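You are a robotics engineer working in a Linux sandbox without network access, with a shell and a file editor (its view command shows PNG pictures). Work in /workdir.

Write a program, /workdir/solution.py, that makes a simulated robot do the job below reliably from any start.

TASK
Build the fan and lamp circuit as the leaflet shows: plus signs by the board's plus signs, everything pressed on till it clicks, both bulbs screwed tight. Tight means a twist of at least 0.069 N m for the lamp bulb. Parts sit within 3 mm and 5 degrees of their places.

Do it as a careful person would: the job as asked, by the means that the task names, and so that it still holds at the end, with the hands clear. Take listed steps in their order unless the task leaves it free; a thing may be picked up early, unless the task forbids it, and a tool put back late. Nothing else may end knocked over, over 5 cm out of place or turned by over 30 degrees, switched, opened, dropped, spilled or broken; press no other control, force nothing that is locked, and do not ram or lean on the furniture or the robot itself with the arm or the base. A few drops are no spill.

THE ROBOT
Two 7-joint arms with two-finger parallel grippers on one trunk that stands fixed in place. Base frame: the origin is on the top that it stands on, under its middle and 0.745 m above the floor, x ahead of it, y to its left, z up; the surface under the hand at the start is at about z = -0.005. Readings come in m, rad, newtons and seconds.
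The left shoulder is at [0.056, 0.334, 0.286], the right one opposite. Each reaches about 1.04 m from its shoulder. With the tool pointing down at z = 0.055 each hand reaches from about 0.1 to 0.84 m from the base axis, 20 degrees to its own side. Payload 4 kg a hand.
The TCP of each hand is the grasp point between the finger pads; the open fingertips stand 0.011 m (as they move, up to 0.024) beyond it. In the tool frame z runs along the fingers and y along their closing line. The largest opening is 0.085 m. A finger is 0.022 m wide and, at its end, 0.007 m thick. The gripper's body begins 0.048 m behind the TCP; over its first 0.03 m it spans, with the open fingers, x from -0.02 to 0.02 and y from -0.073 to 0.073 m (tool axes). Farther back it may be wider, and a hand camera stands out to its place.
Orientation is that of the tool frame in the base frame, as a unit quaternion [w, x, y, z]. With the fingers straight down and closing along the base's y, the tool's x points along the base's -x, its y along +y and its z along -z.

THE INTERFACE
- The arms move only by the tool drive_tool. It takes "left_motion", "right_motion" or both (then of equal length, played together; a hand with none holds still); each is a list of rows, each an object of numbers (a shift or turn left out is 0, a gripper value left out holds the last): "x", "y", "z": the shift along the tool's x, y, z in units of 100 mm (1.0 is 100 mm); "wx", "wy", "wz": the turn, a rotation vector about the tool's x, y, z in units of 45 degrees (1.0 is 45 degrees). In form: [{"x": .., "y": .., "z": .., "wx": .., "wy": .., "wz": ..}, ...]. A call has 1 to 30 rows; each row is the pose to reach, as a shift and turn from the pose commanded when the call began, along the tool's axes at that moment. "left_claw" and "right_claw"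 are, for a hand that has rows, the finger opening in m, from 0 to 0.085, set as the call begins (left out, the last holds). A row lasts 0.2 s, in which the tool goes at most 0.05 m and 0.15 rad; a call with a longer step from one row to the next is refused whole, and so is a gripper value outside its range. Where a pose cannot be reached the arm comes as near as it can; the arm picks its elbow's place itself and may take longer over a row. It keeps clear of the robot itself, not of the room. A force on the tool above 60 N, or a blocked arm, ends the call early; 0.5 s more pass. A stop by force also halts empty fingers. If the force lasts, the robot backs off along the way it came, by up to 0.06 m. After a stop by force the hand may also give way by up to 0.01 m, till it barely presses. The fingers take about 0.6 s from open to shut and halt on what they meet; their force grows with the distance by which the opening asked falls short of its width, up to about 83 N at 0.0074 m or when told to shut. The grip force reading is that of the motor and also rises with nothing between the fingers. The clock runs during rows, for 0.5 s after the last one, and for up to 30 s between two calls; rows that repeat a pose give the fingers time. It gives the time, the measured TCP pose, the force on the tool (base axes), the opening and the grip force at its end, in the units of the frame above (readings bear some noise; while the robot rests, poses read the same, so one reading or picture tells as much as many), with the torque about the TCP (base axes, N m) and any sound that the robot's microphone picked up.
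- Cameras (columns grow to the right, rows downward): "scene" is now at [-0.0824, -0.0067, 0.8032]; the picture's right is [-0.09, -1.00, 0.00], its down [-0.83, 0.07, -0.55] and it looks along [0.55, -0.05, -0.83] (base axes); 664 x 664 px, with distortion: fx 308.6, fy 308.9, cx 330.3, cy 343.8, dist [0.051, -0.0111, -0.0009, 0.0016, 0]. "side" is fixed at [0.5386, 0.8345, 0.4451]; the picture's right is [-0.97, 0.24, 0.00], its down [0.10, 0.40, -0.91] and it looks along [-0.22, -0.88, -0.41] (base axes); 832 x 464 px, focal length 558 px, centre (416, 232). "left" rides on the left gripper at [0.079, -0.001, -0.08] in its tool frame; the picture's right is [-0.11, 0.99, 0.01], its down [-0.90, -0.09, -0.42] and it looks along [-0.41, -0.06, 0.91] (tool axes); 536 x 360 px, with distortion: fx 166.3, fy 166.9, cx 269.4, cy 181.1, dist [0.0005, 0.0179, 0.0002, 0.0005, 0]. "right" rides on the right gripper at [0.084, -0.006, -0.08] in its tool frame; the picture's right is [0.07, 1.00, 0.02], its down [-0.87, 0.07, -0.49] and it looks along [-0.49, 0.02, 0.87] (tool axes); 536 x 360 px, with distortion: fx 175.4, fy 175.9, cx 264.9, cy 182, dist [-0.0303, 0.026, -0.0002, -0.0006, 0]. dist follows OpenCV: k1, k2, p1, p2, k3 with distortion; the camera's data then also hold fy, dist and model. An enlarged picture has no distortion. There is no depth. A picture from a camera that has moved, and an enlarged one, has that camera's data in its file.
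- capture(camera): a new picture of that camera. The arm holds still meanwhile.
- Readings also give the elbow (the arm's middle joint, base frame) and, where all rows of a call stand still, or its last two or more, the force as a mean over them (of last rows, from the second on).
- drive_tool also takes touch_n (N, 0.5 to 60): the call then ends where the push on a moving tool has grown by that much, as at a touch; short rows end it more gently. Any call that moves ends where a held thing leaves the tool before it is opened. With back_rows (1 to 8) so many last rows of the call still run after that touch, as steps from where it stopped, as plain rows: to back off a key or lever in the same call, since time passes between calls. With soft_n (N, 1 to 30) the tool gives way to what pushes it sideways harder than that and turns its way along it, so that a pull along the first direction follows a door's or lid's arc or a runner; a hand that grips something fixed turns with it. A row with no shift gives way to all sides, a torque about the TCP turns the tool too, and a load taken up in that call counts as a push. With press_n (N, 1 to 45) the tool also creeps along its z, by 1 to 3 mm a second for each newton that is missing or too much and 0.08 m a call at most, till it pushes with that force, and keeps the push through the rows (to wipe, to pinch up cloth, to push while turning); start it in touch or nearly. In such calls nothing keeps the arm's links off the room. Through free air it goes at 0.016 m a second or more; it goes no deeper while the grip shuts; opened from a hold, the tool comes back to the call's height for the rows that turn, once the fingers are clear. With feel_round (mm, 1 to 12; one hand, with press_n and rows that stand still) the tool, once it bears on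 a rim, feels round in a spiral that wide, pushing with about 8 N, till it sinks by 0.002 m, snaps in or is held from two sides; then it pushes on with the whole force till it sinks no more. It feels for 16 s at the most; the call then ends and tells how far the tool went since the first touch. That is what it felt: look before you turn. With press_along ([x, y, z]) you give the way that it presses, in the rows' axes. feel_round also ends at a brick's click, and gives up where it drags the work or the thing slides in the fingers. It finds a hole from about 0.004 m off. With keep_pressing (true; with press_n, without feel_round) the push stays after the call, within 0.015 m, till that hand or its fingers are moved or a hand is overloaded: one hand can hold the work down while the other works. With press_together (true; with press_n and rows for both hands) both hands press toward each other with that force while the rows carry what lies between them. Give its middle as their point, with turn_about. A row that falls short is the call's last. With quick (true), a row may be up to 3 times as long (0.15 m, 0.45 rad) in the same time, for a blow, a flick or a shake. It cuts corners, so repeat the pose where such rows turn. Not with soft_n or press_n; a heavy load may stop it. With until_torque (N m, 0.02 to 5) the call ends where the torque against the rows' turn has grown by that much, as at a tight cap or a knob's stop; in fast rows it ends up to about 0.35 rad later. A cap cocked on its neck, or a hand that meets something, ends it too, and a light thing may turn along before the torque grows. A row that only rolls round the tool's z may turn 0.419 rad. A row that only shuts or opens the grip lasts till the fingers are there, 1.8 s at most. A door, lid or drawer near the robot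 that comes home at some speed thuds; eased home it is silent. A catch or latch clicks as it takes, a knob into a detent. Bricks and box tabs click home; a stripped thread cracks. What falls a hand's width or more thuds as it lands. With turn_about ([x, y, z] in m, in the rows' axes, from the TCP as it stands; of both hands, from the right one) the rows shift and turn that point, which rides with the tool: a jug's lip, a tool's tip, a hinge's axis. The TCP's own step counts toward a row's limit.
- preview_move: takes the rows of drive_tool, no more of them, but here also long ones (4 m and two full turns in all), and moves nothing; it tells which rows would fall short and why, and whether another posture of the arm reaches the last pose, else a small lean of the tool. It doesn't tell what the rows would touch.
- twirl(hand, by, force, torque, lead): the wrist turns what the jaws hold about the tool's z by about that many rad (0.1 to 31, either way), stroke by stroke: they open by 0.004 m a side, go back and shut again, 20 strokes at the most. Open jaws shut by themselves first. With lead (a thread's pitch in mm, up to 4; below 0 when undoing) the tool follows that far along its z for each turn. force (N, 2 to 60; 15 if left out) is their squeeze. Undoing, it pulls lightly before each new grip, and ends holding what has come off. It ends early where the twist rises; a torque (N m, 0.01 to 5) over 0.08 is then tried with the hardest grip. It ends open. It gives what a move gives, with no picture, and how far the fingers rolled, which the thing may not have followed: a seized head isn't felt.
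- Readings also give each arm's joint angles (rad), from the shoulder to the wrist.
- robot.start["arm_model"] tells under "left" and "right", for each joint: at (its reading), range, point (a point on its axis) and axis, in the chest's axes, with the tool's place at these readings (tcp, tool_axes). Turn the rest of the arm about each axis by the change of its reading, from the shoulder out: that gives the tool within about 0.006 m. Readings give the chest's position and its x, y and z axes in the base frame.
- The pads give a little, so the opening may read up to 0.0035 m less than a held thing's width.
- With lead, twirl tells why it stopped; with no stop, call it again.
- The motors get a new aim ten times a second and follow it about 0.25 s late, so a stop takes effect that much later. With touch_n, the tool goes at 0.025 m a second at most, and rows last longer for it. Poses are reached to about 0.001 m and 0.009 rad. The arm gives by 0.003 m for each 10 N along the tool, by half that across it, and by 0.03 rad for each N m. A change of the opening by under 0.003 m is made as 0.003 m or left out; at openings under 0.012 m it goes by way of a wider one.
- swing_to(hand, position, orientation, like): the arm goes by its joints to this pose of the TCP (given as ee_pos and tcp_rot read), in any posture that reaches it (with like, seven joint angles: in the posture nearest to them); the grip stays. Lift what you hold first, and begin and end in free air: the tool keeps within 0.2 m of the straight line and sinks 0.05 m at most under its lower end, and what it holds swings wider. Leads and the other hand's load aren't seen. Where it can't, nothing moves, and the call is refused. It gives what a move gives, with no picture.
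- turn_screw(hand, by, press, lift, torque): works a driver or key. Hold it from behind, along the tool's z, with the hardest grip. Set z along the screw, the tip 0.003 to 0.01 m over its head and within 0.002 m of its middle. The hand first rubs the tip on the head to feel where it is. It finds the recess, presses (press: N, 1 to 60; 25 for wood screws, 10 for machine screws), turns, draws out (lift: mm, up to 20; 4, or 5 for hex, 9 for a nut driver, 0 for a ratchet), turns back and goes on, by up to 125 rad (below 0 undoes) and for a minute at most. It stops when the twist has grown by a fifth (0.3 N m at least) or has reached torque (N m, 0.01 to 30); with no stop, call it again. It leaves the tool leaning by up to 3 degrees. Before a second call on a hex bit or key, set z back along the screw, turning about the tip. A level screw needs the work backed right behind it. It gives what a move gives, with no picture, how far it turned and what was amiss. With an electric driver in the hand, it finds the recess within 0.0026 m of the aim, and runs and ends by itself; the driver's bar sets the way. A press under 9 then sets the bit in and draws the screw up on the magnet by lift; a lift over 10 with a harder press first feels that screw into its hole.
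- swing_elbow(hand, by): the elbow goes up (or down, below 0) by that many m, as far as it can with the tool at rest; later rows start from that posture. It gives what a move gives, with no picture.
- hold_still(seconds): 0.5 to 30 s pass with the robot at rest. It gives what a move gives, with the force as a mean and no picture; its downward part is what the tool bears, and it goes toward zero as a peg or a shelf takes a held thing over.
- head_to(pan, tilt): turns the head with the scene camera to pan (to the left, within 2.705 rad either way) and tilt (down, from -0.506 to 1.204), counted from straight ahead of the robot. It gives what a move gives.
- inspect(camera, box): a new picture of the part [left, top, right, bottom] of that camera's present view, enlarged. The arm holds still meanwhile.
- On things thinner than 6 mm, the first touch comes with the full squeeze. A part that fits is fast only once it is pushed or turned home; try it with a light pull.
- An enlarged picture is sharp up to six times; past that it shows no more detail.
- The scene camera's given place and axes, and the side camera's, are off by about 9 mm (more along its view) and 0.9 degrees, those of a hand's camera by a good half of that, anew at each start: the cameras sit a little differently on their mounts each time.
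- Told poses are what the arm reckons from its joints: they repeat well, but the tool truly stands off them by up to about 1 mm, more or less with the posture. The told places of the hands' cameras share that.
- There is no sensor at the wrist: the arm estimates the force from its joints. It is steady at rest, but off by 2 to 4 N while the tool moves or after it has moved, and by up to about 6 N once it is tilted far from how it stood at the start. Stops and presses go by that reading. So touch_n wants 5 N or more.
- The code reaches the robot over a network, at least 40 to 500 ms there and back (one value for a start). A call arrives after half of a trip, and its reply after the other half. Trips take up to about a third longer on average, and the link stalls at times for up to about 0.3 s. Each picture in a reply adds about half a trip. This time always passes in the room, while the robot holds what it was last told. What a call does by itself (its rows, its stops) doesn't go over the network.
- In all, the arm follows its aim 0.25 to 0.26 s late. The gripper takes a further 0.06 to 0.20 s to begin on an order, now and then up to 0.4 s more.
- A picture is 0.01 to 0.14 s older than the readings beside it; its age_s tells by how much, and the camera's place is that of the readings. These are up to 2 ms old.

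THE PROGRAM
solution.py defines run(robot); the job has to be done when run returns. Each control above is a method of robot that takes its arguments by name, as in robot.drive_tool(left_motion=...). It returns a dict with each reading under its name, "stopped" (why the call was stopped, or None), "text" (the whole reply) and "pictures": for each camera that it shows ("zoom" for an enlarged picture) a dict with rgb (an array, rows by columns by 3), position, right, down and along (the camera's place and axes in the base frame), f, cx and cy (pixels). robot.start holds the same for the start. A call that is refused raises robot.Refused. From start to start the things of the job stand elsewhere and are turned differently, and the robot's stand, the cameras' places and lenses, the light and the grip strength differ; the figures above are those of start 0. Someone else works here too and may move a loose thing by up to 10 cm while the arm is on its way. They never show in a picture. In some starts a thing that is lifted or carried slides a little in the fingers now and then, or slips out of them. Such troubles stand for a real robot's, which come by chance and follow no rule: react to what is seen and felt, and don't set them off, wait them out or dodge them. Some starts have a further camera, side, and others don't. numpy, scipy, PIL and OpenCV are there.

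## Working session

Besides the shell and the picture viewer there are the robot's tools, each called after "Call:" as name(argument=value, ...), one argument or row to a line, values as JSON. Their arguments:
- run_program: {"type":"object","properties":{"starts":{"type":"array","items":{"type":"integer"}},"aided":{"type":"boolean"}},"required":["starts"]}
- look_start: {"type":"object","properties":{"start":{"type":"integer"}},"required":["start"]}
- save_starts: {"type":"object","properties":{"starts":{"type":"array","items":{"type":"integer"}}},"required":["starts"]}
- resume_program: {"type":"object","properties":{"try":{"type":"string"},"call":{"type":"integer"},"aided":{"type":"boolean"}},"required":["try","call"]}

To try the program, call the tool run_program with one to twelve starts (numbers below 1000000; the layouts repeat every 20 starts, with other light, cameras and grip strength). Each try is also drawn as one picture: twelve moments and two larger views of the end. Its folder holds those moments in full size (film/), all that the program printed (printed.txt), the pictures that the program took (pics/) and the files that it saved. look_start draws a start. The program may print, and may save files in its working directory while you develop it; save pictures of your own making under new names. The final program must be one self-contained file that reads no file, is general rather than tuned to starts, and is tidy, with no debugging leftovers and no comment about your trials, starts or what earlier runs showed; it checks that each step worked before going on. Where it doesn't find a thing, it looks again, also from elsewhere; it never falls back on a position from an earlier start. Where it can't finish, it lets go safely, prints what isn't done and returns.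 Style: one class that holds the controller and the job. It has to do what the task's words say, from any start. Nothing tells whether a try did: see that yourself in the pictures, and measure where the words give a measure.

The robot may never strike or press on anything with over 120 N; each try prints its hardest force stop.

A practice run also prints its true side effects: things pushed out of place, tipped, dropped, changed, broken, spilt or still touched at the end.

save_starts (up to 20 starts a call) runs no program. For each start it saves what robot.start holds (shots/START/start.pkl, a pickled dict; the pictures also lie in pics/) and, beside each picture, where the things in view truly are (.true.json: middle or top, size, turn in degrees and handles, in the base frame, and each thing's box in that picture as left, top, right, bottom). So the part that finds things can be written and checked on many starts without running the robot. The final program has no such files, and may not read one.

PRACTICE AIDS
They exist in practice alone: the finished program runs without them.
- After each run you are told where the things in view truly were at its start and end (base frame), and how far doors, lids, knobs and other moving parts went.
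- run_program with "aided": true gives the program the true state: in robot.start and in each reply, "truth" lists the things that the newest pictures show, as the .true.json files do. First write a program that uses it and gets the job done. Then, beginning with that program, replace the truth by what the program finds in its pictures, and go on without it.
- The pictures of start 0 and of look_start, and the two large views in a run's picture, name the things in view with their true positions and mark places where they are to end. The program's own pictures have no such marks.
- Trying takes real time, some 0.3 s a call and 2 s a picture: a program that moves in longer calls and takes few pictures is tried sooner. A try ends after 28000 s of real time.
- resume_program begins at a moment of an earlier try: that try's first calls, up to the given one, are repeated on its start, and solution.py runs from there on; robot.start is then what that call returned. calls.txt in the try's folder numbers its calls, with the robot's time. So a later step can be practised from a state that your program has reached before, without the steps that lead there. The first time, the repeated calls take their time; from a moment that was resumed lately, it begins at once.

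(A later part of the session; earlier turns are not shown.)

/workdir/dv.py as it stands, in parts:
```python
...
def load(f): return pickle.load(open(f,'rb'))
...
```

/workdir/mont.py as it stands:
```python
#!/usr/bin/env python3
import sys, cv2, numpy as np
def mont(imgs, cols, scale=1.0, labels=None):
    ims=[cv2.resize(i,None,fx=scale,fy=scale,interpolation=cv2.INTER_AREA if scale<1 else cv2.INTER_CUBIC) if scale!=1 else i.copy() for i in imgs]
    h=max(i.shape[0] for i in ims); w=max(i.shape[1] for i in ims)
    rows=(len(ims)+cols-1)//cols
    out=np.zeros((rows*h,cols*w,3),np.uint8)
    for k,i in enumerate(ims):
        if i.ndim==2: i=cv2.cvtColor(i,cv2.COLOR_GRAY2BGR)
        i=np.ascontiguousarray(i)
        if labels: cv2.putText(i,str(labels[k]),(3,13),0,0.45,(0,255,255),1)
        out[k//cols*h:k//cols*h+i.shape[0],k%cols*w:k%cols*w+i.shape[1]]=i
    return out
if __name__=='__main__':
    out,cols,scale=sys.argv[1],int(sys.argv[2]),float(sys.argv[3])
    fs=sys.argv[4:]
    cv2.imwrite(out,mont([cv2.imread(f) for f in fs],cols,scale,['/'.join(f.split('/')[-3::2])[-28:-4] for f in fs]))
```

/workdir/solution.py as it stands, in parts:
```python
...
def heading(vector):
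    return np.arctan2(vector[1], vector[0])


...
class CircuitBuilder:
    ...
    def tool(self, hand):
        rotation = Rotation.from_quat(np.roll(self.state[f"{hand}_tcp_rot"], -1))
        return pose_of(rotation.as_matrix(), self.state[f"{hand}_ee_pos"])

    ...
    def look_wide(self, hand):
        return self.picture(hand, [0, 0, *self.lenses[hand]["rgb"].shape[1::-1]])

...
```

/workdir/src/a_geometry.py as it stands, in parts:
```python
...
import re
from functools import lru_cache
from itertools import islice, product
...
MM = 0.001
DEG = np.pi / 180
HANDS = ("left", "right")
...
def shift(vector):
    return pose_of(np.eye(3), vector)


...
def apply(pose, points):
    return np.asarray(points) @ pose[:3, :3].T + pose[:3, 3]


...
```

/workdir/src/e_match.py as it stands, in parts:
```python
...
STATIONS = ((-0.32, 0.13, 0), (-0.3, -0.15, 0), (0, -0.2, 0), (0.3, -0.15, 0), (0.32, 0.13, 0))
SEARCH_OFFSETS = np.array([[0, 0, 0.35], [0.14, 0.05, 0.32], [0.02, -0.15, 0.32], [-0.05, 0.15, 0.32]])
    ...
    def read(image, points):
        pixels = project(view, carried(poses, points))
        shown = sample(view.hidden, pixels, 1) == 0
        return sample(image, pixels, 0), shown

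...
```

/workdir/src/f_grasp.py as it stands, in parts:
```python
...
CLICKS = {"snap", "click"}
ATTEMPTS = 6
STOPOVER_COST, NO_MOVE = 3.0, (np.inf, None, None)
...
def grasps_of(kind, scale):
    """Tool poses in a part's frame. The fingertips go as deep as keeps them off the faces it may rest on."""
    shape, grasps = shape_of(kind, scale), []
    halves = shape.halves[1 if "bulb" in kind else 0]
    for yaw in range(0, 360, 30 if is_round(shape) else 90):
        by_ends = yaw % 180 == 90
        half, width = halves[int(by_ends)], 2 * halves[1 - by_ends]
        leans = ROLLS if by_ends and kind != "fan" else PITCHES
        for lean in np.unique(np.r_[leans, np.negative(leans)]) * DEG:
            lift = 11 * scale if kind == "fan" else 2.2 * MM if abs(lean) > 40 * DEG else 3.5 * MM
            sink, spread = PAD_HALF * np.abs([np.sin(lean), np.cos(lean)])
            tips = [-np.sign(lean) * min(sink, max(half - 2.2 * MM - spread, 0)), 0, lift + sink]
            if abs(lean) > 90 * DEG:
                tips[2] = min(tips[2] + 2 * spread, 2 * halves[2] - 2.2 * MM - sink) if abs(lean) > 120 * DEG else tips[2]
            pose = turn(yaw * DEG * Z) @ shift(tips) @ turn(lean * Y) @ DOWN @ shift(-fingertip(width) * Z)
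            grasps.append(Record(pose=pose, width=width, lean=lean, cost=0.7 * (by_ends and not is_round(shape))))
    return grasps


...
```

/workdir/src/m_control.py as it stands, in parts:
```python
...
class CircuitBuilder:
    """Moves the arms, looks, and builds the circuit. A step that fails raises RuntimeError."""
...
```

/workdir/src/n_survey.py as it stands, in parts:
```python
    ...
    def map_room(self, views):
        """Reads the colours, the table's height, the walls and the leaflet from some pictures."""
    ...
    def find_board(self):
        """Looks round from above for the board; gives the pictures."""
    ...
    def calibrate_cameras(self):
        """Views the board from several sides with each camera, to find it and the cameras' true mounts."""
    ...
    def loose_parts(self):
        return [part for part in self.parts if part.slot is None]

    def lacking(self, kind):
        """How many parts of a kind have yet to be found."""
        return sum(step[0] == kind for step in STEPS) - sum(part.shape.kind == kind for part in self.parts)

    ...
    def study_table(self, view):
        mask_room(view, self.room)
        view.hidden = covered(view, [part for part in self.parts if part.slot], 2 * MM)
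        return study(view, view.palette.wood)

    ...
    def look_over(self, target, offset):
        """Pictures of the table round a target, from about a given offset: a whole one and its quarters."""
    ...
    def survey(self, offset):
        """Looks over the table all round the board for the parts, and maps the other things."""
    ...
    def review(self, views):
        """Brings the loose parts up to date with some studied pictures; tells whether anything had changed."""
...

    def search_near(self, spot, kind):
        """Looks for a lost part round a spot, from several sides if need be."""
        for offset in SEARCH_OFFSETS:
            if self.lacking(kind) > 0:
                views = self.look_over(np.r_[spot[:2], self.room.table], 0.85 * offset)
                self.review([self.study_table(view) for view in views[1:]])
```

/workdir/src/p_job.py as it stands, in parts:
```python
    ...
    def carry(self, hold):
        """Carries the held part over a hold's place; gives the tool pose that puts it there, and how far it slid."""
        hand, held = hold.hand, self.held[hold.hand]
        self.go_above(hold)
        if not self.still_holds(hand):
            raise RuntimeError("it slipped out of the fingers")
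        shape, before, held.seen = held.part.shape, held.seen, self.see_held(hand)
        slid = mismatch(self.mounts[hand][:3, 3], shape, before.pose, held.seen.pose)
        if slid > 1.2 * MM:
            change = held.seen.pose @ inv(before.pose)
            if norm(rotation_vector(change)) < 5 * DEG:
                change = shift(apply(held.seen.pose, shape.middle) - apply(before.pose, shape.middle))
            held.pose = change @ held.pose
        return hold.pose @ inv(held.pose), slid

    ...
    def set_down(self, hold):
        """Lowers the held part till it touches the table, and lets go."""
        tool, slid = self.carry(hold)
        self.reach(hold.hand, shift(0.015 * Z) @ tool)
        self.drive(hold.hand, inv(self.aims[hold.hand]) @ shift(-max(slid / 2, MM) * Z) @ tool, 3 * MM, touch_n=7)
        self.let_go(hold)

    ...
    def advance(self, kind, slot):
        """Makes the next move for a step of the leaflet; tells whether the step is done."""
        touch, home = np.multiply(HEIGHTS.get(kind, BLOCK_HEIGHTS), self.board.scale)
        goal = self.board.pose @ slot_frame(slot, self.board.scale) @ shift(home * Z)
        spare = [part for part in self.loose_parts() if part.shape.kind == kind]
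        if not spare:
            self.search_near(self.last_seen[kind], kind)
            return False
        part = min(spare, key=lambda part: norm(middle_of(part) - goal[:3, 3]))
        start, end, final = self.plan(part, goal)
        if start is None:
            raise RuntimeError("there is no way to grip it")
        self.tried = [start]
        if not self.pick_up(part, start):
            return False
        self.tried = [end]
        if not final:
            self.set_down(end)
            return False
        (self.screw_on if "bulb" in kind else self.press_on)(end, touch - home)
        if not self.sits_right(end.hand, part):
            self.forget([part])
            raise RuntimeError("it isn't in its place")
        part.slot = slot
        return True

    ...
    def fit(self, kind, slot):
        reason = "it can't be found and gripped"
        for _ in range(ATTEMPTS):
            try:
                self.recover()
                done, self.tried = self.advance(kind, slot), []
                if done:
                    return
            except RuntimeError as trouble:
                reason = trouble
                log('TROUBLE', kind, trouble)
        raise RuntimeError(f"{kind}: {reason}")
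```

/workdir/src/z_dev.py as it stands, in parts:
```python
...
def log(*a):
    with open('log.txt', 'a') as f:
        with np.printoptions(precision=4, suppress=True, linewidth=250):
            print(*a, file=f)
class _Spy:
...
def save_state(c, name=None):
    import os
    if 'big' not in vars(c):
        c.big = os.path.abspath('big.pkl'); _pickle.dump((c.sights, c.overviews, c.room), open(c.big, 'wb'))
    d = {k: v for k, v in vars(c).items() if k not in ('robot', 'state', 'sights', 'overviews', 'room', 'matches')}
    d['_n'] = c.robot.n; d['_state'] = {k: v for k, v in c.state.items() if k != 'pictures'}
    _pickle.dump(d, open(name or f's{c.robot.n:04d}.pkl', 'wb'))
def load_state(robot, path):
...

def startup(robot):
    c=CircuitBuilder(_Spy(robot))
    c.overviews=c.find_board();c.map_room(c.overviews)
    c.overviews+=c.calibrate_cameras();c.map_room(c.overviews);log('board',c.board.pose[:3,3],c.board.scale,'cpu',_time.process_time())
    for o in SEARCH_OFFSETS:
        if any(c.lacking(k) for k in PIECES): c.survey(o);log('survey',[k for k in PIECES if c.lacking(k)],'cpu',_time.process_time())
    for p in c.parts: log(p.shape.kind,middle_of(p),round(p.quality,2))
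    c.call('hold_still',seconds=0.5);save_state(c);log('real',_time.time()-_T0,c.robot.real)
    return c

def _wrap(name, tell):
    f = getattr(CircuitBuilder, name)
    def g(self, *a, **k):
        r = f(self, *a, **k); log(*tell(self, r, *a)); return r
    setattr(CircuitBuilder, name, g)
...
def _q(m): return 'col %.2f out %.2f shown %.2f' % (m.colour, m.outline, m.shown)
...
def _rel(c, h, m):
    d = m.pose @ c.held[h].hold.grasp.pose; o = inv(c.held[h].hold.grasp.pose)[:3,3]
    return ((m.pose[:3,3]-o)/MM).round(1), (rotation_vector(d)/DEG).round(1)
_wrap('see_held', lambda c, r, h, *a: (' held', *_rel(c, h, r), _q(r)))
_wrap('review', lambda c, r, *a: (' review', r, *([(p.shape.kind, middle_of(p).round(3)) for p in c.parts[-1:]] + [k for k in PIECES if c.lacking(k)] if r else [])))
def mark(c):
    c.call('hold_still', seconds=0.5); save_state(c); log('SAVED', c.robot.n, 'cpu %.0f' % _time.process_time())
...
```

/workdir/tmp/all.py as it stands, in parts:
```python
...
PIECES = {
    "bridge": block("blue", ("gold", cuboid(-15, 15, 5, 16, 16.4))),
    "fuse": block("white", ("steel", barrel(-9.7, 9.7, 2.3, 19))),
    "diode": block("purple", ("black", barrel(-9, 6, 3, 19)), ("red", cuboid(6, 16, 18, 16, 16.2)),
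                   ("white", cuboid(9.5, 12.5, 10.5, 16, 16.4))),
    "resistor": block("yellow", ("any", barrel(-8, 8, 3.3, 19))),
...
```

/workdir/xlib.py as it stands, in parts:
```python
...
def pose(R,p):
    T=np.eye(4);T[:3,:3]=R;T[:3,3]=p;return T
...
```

```bash
cd /workdir && ls runs/019_start120 | grep -v '^v0' ; tail -30 runs/019_start120/printed.txt | cut -c1-250; cat lib.py | head -60; cat chk.py; grep -n "SLOTS" -A14 src/b_board.py | head -50; df -h . | tail -1; du -sh runs
```

```text
calls.txt
film
film.png
joints.txt
log.txt
pics
printed.txt
s0263.pkl
s0286.pkl
s0325.pkl
solution.py
import glob as _g
_s=''.join(open(_f).read() for _f in sorted(_g.glob('/workdir/src/[a-y]_*.py')));open('/workdir/tmp/all.py','w').write(_s);exec(compile(_s,'/workdir/tmp/all.py','exec'))
import dv, pickle, json, glob, time
from mont import mont
def as_view(p,**k):
    rgb=p['rgb']
    if 'dist' in p:
        K=np.array([[p['f'],0,p['cx']],[0,p['fy'],p['cy']],[0,0,1]]);K2=K.copy();K2[1,1]=p['f']
        rgb=cv2.undistort(rgb,K,np.array(p['dist'],float),None,K2)
    return Record(rgb=rgb,pose=dv.campose(p),f=p['f'],centre=np.array([p['cx'],p['cy']]),hidden=np.zeros(rgb.shape[:2],np.uint8),**k)
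def truth(s):
    T={}
    for ss in (s%20,s%20+20):
        for f in glob.glob(f'/workdir/shots/{ss}/pics/*.true.json'):
            for t in json.load(open(f))['things']:
                if not any(u['name']==t['name'] and norm(np.subtract(u['centre'],t['centre']))<0.015 for u in T.values()): T[len(T)]=t
    return list(T.values())
def load_view(f):
    d=pickle.load(open(f,'rb'));d['rgb']=cv2.imdecode(d['rgb'],-1);d['hidden']=cv2.imdecode(d['hidden'],-1);return Record(**d)
def views_of(d): return [load_view(f) for f in sorted(glob.glob(d+'/v[0-9]*.pkl'))]
def bgr(v,g=0.7): return dv.gam(v.rgb[...,::-1],g).copy()
def last_run(s): return sorted(glob.glob(f'/workdir/runs/*_start{s}'))[-1]
def state_of(d,i=0): return Record(**pickle.load(open(sorted(glob.glob(d+'/s[0-9]*.pkl'))[i],'rb')))
def vw(d,n): return load_view(f'{d}/v{n:04d}.pkl')
def kind_of(s,t):
    if 'lamp' not in t['name']: return t['name'].replace(' block','')
    o=[u for u in truth(s) if u['name']==t['name']]
    i=int(np.argmin([norm(np.subtract(u['centre'][:2],t['centre'][:2])) for u in o]))
    return ('red','green')[i]+(' lamp' if 'block' in t['name'] else ' bulb')
def crop(v,p,size=0.085,n=160,ms=(),g=0.8):
    u=project(v,p);k=v.f/((p-v.pose[:3,3])@v.pose[:3,2])*size/n
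    im=cv2.warpAffine(bgr(v,g),np.array([[k,0,u[0]-n/2*k],[0,k,u[1]-n/2*k]]),(n,n),flags=cv2.WARP_INVERSE_MAP|cv2.INTER_CUBIC)
    for m in ms:
        for q in (project(v,apply(m.pose,sketch(m.shape,m.pose,v,2*MM).edges[:,0]))-u)/k+n/2:
            x,y=np.round(q).astype(int)
            if 0<=x<n and 0<=y<n: im[y,x]=(255,255,0)
    return im
def zooms(s):
    d=sorted(glob.glob(f'/workdir/runs/012_start{s}'))[-1];c=state_of(d,-1);W=[i[1] for i in c.index if i[0]=='wide']
    V=[vw(d,n) for n in W[:20]]+[vw(d,n-1) for n in W[8:20]]
    pal={h:read_palette([v for v in V if v.hand==h],c.board) for h in HANDS};c.palettes=pal
    for i in c.index:
        if i[0]=='zoom':
            v=vw(d,i[1]);v.pose=v.tool@c.mounts[v.hand];v.palette=pal[v.hand];p=np.array(i[2]['centre'])
            if sample(v.hidden,project(v,p+np.array([[[0,0,0],[.02,0,0],[-.02,0,0],[0,.02,0],[0,-.02,0]]])),1).any():continue
            yield c,v,kind_of(s,i[2]),i[2]
from lib import *
import sys
for d in sorted(glob.glob(f'runs/{sys.argv[1]}_*')):
    s=int(d.split('start')[1]);L=open(d+'/log.txt').read().split('\n')
    try:c=state_of(d)
    except IndexError: print(s,'no state',L[-3:]);continue
    E=[];bad=[]
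    for t in truth(s):
        if t['name']=='leaflet':continue
        k=kind_of(s,t);e=[(norm(apply(p.pose,(p.shape.corners.min(0)+p.shape.corners.max(0))/2*([0,0,1] if k=='fan' else 1))[:2]-t['centre'][:2]),p.quality) for p in c.parts if p.shape.kind==k]
        e=min(e,default=(9,0));E.append(e)
        if e[0]>(0.003 if k!='fan' else 0.01):bad.append((k,round(e[0],3)))
    print(s,'bad',bad,'minq %.2f'%min(e[1] for e in E),[l[:60] for l in L if l.startswith(('survey','real'))],'walls',len(c.room.walls))
90:SLOTS = {
91-    "middle bridge": (-16.5, RAIL, 0), "corner bridge": (92.5, RAIL, 0), "near bridge": (38.4, -RAIL, 0),
92-    "fuse": (-77.6, RAIL, 0), "diode": (-77.6, -RAIL, 0),
93-    "left resistor": (RED, -PAIR, 90), "right resistor": (GREEN, -PAIR, 90),
94-    "buzzer": (BUZZER, PAIR, 90), "capacitor": (BUZZER, -PAIR, 90),
95-    "left lamp": (RED, PAIR, 90), "right lamp": (GREEN, PAIR, 90),
96-    "motor": (MOTOR, 0.0, 90), "power pack": (POWER, 0.0, 90),
97-}
98-TRACKS = [((POWER, y), (BUZZER, y)) for y in (-RAIL, RAIL)]
99-TRACKS += [((x, -RAIL), (x, RAIL)) for x in (POWER, RED, GREEN, MOTOR, BUZZER)]
100-TRACK_WIDTH, OUTLINE_WIDTH, OUTLINE_HALF = 3.0, 0.6, (23.7, 9.7)
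101-# For the left camera, in metres on the board: its place, the x it aims at, its side of the gripper.
102-CALIBRATION_VIEWS = (
103-    ((-0.22, -0.06, 0.26), 0.06, -X), ((-0.03, -0.1, 0.4), -0.25, -Y), ((-0.08, -0.05, 0.25), 0.14, -Y),
104-    ((0.2, -0.04, 0.28), -0.06, X), ((0.05, 0.03, 0.3), -0.17, Y), ((-0.02, -0.02, 0.3), -0.08, -X))
--
109:    x, y, angle = SLOTS[name]
110-    return shift([x * scale, y * scale, 0]) @ turn(angle * DEG * Z)
111-
112-
113-@lru_cache(None)
114-def board_marks():
115-    """Points on the copper tracks and slot outlines, their normals and the lines' widths."""
116-    lines = [(np.r_[start, 0], np.r_[end, 0], TRACK_WIDTH) for start, end in TRACKS]
117-    corners = np.array([[1, 1, 0], [-1, 1, 0], [-1, -1, 0], [1, -1, 0], [1, 1, 0]]) * [*OUTLINE_HALF, 0]
118:    for name in SLOTS:
119-        outline = apply(slot_frame(name), corners)
120-        lines += [(start, end, OUTLINE_WIDTH) for start, end in zip(outline, outline[1:])]
121-    marks = []
122-    for start, end, width in lines:
123-        along = unit(end - start)
124-        for point in np.linspace(start + 3 * along, end - 3 * along, int(norm(end - start) / 3)):
125:            in_slot = any((np.abs(apply(inv(slot_frame(name)), point)) < [26, 5, 1]).all() for name in SLOTS)
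126-            tracks = sum(norm(point[:2] - np.clip(point[:2], *track)) < 5 for track in TRACKS)
127-            if (tracks == 1 and not in_slot) if width == TRACK_WIDTH else tracks == 0:
128-                marks.append(np.r_[point, np.cross(Z, along), width])
129-    marks = np.array(marks)
130-    return marks[:, :3], marks[:, 3:6], marks[:, 6]
131-
132-
133-def board_corners(board, margin=0.0):
134-    signs = np.array([[1, 1], [-1, 1], [-1, -1], [1, -1]])
135-    return apply(board.pose, np.c_[signs * (BOARD_HALF * board.scale + margin), np.zeros(4)])
136-
137-
138-def spot_board(view):
139-    """The best match for the board's frame and tracks in a picture, and its quality."""
/dev/vda        252G  2.9G   79G   4% /
1.3G	runs
```

```bash
cd /workdir && python - <<'E'
import re
p='src/p_job.py';s=open(p).read()
s=s.replace('''        if slid > 1.2 * MM:
''','''        if slid > 1.2:
''')
s=s.replace('''shift(-max(slid / 2, MM) * Z)''','''shift(-MM * Z)''')
s=s.replace('''            self.search_near(self.last_seen[kind], kind)
''','''            self.search_for(kind)
''')
s+='''
    def withdraw(self):
        """Lets go of whatever is held and takes both hands away from the work."""
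        for step in (self.recover, *(partial(self.go_home, hand) for hand in HANDS)):
            try:
                step()
            except RuntimeError as trouble:
                print(f"While clearing the hands: {trouble}")

    def build(self):
        try:
            self.get_ready()
            while self.to_do:
                self.fit(*self.to_do[0])
                self.to_do.pop(0)
            print("The circuit is built.")
        except RuntimeError as trouble:
            print(f"Stopped, {trouble}. Not fitted: {', '.join(kind for kind, _ in self.to_do)}.")
        self.withdraw()


def run(robot):
    CircuitBuilder(robot).build()
'''
open(p,'w').write(s)
p='src/a_geometry.py';s=open(p).read()
s=s.replace('import lru_cache','import lru_cache, partial');open(p,'w').write(s)
p='src/f_grasp.py';s=open(p).read()
s=s.replace('ATTEMPTS = 6','ATTEMPTS = 14')
s=s.replace('''            if abs(lean) > 90 * DEG:
                tips[2] = min(tips[2] + 2 * spread, 2 * halves[2] - 2.2 * MM - sink) if abs(lean) > 120 * DEG else tips[2]
''','''            if abs(lean) > 125 * DEG:
                tips[2] = min(tips[2] + 2 * spread, 2 * halves[2] - 2.2 * MM - sink)
''')
open(p,'w').write(s)
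p='src/n_survey.py';s=open(p).read()
i=s.index('    def search_near')
s=s[:i]+'''    def search_for(self, kind):
        """Looks for a lost part where it was last seen, then all round the board, from several sides."""
        stations = list(apply(self.board.pose, STATIONS))
        last = [np.r_[self.last_seen[kind][:2], self.room.table]] if kind in self.last_seen else []
        for offset, spot in (*product(0.85 * SEARCH_OFFSETS, last), *product(SEARCH_OFFSETS, stations)):
            self.review([self.study_table(view) for view in self.look_over(spot, offset)[1:]])
            if any(part.shape.kind == kind for part in self.loose_parts()):
                return
        raise LookupError("it can't be found")

    def get_ready(self):
        """Finds the board, calibrates the cameras, maps the room and finds the parts."""
        self.overviews = self.find_board()
        self.map_room(self.overviews)
        self.overviews += self.calibrate_cameras()
        self.map_room(self.overviews)
        for offset in SEARCH_OFFSETS:
            if any(self.lacking(kind) > 0 for kind in PIECES):
                self.survey(offset)
'''
open(p,'w').write(s)
p='src/p_job.py';s=open(p).read()
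s=s.replace('''                log('TROUBLE', kind, trouble)
''','''                print(f"{kind}: {trouble}; trying again")
''').replace("        except RuntimeError as trouble:\n            print(f\"Stopped","        except (RuntimeError, LookupError) as trouble:\n            print(f\"Stopped")
open(p,'w').write(s)
E
python - <<'E'
import json
print(json.dumps(json.load(open('/workdir/shots/0/pics/000_right.true.json')))[:1500])
E
```

```text
{"time_s": 0.0, "things": [{"name": "bridge block", "centre": [0.368, 0.147, 0.003], "size": [0.045, 0.021, 0.015], "yaw": 83.0, "tilt": 0, "foot_top_z": [-0.005, 0.01], "box": [407, 105, 437, 121]}, {"name": "bridge block", "centre": [0.254, -0.3, 0.003], "size": [0.045, 0.021, 0.015], "yaw": -177.0, "tilt": 0, "foot_top_z": [-0.005, 0.01], "box": [203, 8, 220, 45]}, {"name": "bridge block", "centre": [0.325, 0.389, 0.003], "size": [0.045, 0.021, 0.015], "yaw": 108.0, "tilt": 0, "foot_top_z": [-0.005, 0.01], "box": [547, 74, 618, 101]}, {"name": "fuse block", "centre": [0.465, 0.152, 0.005], "size": [0.045, 0.021, 0.02], "yaw": 81.0, "tilt": 0, "foot_top_z": [-0.005, 0.015], "box": [391, 148, 416, 162]}, {"name": "diode block", "centre": [0.268, -0.368, 0.005], "size": [0.045, 0.021, 0.021], "yaw": -16.0, "tilt": 0, "foot_top_z": [-0.005, 0.016], "box": [166, 15, 185, 52]}, {"name": "resistor block", "centre": [0.107, 0.06, 0.005], "size": [0.021, 0.045, 0.021], "yaw": 176.0, "tilt": 0, "foot_top_z": [-0.005, 0.016]}, {"name": "resistor block", "centre": [0.388, -0.279, 0.005], "size": [0.021, 0.045, 0.021], "yaw": 159.0, "tilt": 0, "foot_top_z": [-0.005, 0.016], "box": [215, 99, 239, 118]}, {"name": "capacitor block", "centre": [0.252, 0.312, 0.005], "size": [0.021, 0.045, 0.03], "yaw": -75.0, "tilt": 90, "foot_top_z": [-0.005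, 0.016], "box": [557, -2, 640, 54]}, {"name": "buzzer block", "centre": [0.46, -0.482, 0.007], "size": [0.021, 0.045, 0.024], "yaw": 164.0, "tilt": 0
```

```bash
cd /workdir && python - <<'E'
p='src/z_dev.py';s=open(p).read()
i=s.index('def startup');j=s.index('def _wrap')
s=s[:i]+s[j:]
s=s.replace("*_rel(c, h, r), _q(r)))","*_rel(c, h, r), _q(r), *_true_held(c, h)))")
s+='''
def _bb(shape, pose): return apply(pose, (shape.corners.min(0) + shape.corners.max(0)) / 2)
def _true_of(c, shape, pose):
    T = c.robot.__dict__.get('truth')
    if not T: return None
    if isinstance(T, dict): T = T.get('things', T)
    name = 'bulb' if 'bulb' in shape.kind else 'lamp block' if 'lamp' in shape.kind else shape.kind
    T = [t for t in T if name in t['name'] and 'centre' in t]
    return min(T, key=lambda t: norm(_bb(shape, pose) - t['centre']), default=None)
def _true_held(c, h):
    held = c.held[h]; pose = c.tool(h) @ held.pose; t = _true_of(c, held.part.shape, pose)
    return ('TRUE', ((t['centre'] - _bb(held.part.shape, pose)) @ c.tool(h)[:3, :3] / MM).round(1), 'tilt %d/%d' % (t['tilt'], round(np.arccos(np.clip(pose[2, 2], -1, 1)) / DEG))) if t else ()
_print = print
def print(*a, **k):
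    if 'file' not in k: log('PRINT', *a); a = [str(x)[:110] for x in a]
    _print(*a, **k)
_wrap('survey', lambda c, r, *a: ('survey', [k for k in PIECES if c.lacking(k)], 'cpu %.0f' % _time.process_time()))
def _after(name):
    f = getattr(CircuitBuilder, name)
    def g(self, *a, **k):
        r = f(self, *a, **k)
        if name == 'fit': self.to_do = self.to_do[1:]
        mark(self)
        if name == 'fit': self.to_do = [a] + self.to_do
        return r
    setattr(CircuitBuilder, name, g)
_after('get_ready'); _after('fit')
def final_check(c):
    if 'truth' not in c.robot.__dict__: return
    c.look_over(c.board.pose[:3, 3], SEARCH_OFFSETS[0]); c.look_wide(min(HANDS, key=lambda h: norm((c.tool(h) - c.board.pose)[:2, 3])))
    for p in c.parts:
        t = p.slot and _true_of(c, p.shape, p.pose)
        if t: log('END', p.shape.kind, ((t['centre'] - _bb(p.shape, p.pose)) / MM).round(1), (t['yaw'] - heading(p.pose[:, 0]) / DEG + 45) % 90 // 0.1 / 10 - 45, t['tilt'])
def run(robot):
    try:
        c = CircuitBuilder(_Spy(robot)); c.build(); final_check(c)
        log('real', _time.time() - _T0, c.robot.real, 'clock', c.state['clock'])
    except Exception: log(_tb.format_exc()); print('EXC')
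def resumed(path, steps=99):
    def run(robot):
        try:
            c = load_state(robot, path); c.get_ready = lambda: None
            if steps == 99: c.build(); final_check(c)
            else:
                for _ in range(steps): c.fit(*c.to_do[0]); c.to_do.pop(0)
        except Exception: log(_tb.format_exc()); print('EXC')
    return run
'''
s=s.replace("'room', 'matches')","'room', 'matches', 'get_ready')")
open(p,'w').write(s)
E
cat src/*.py > solution.py; python -c "import solution"
```

```text
(no output)
```

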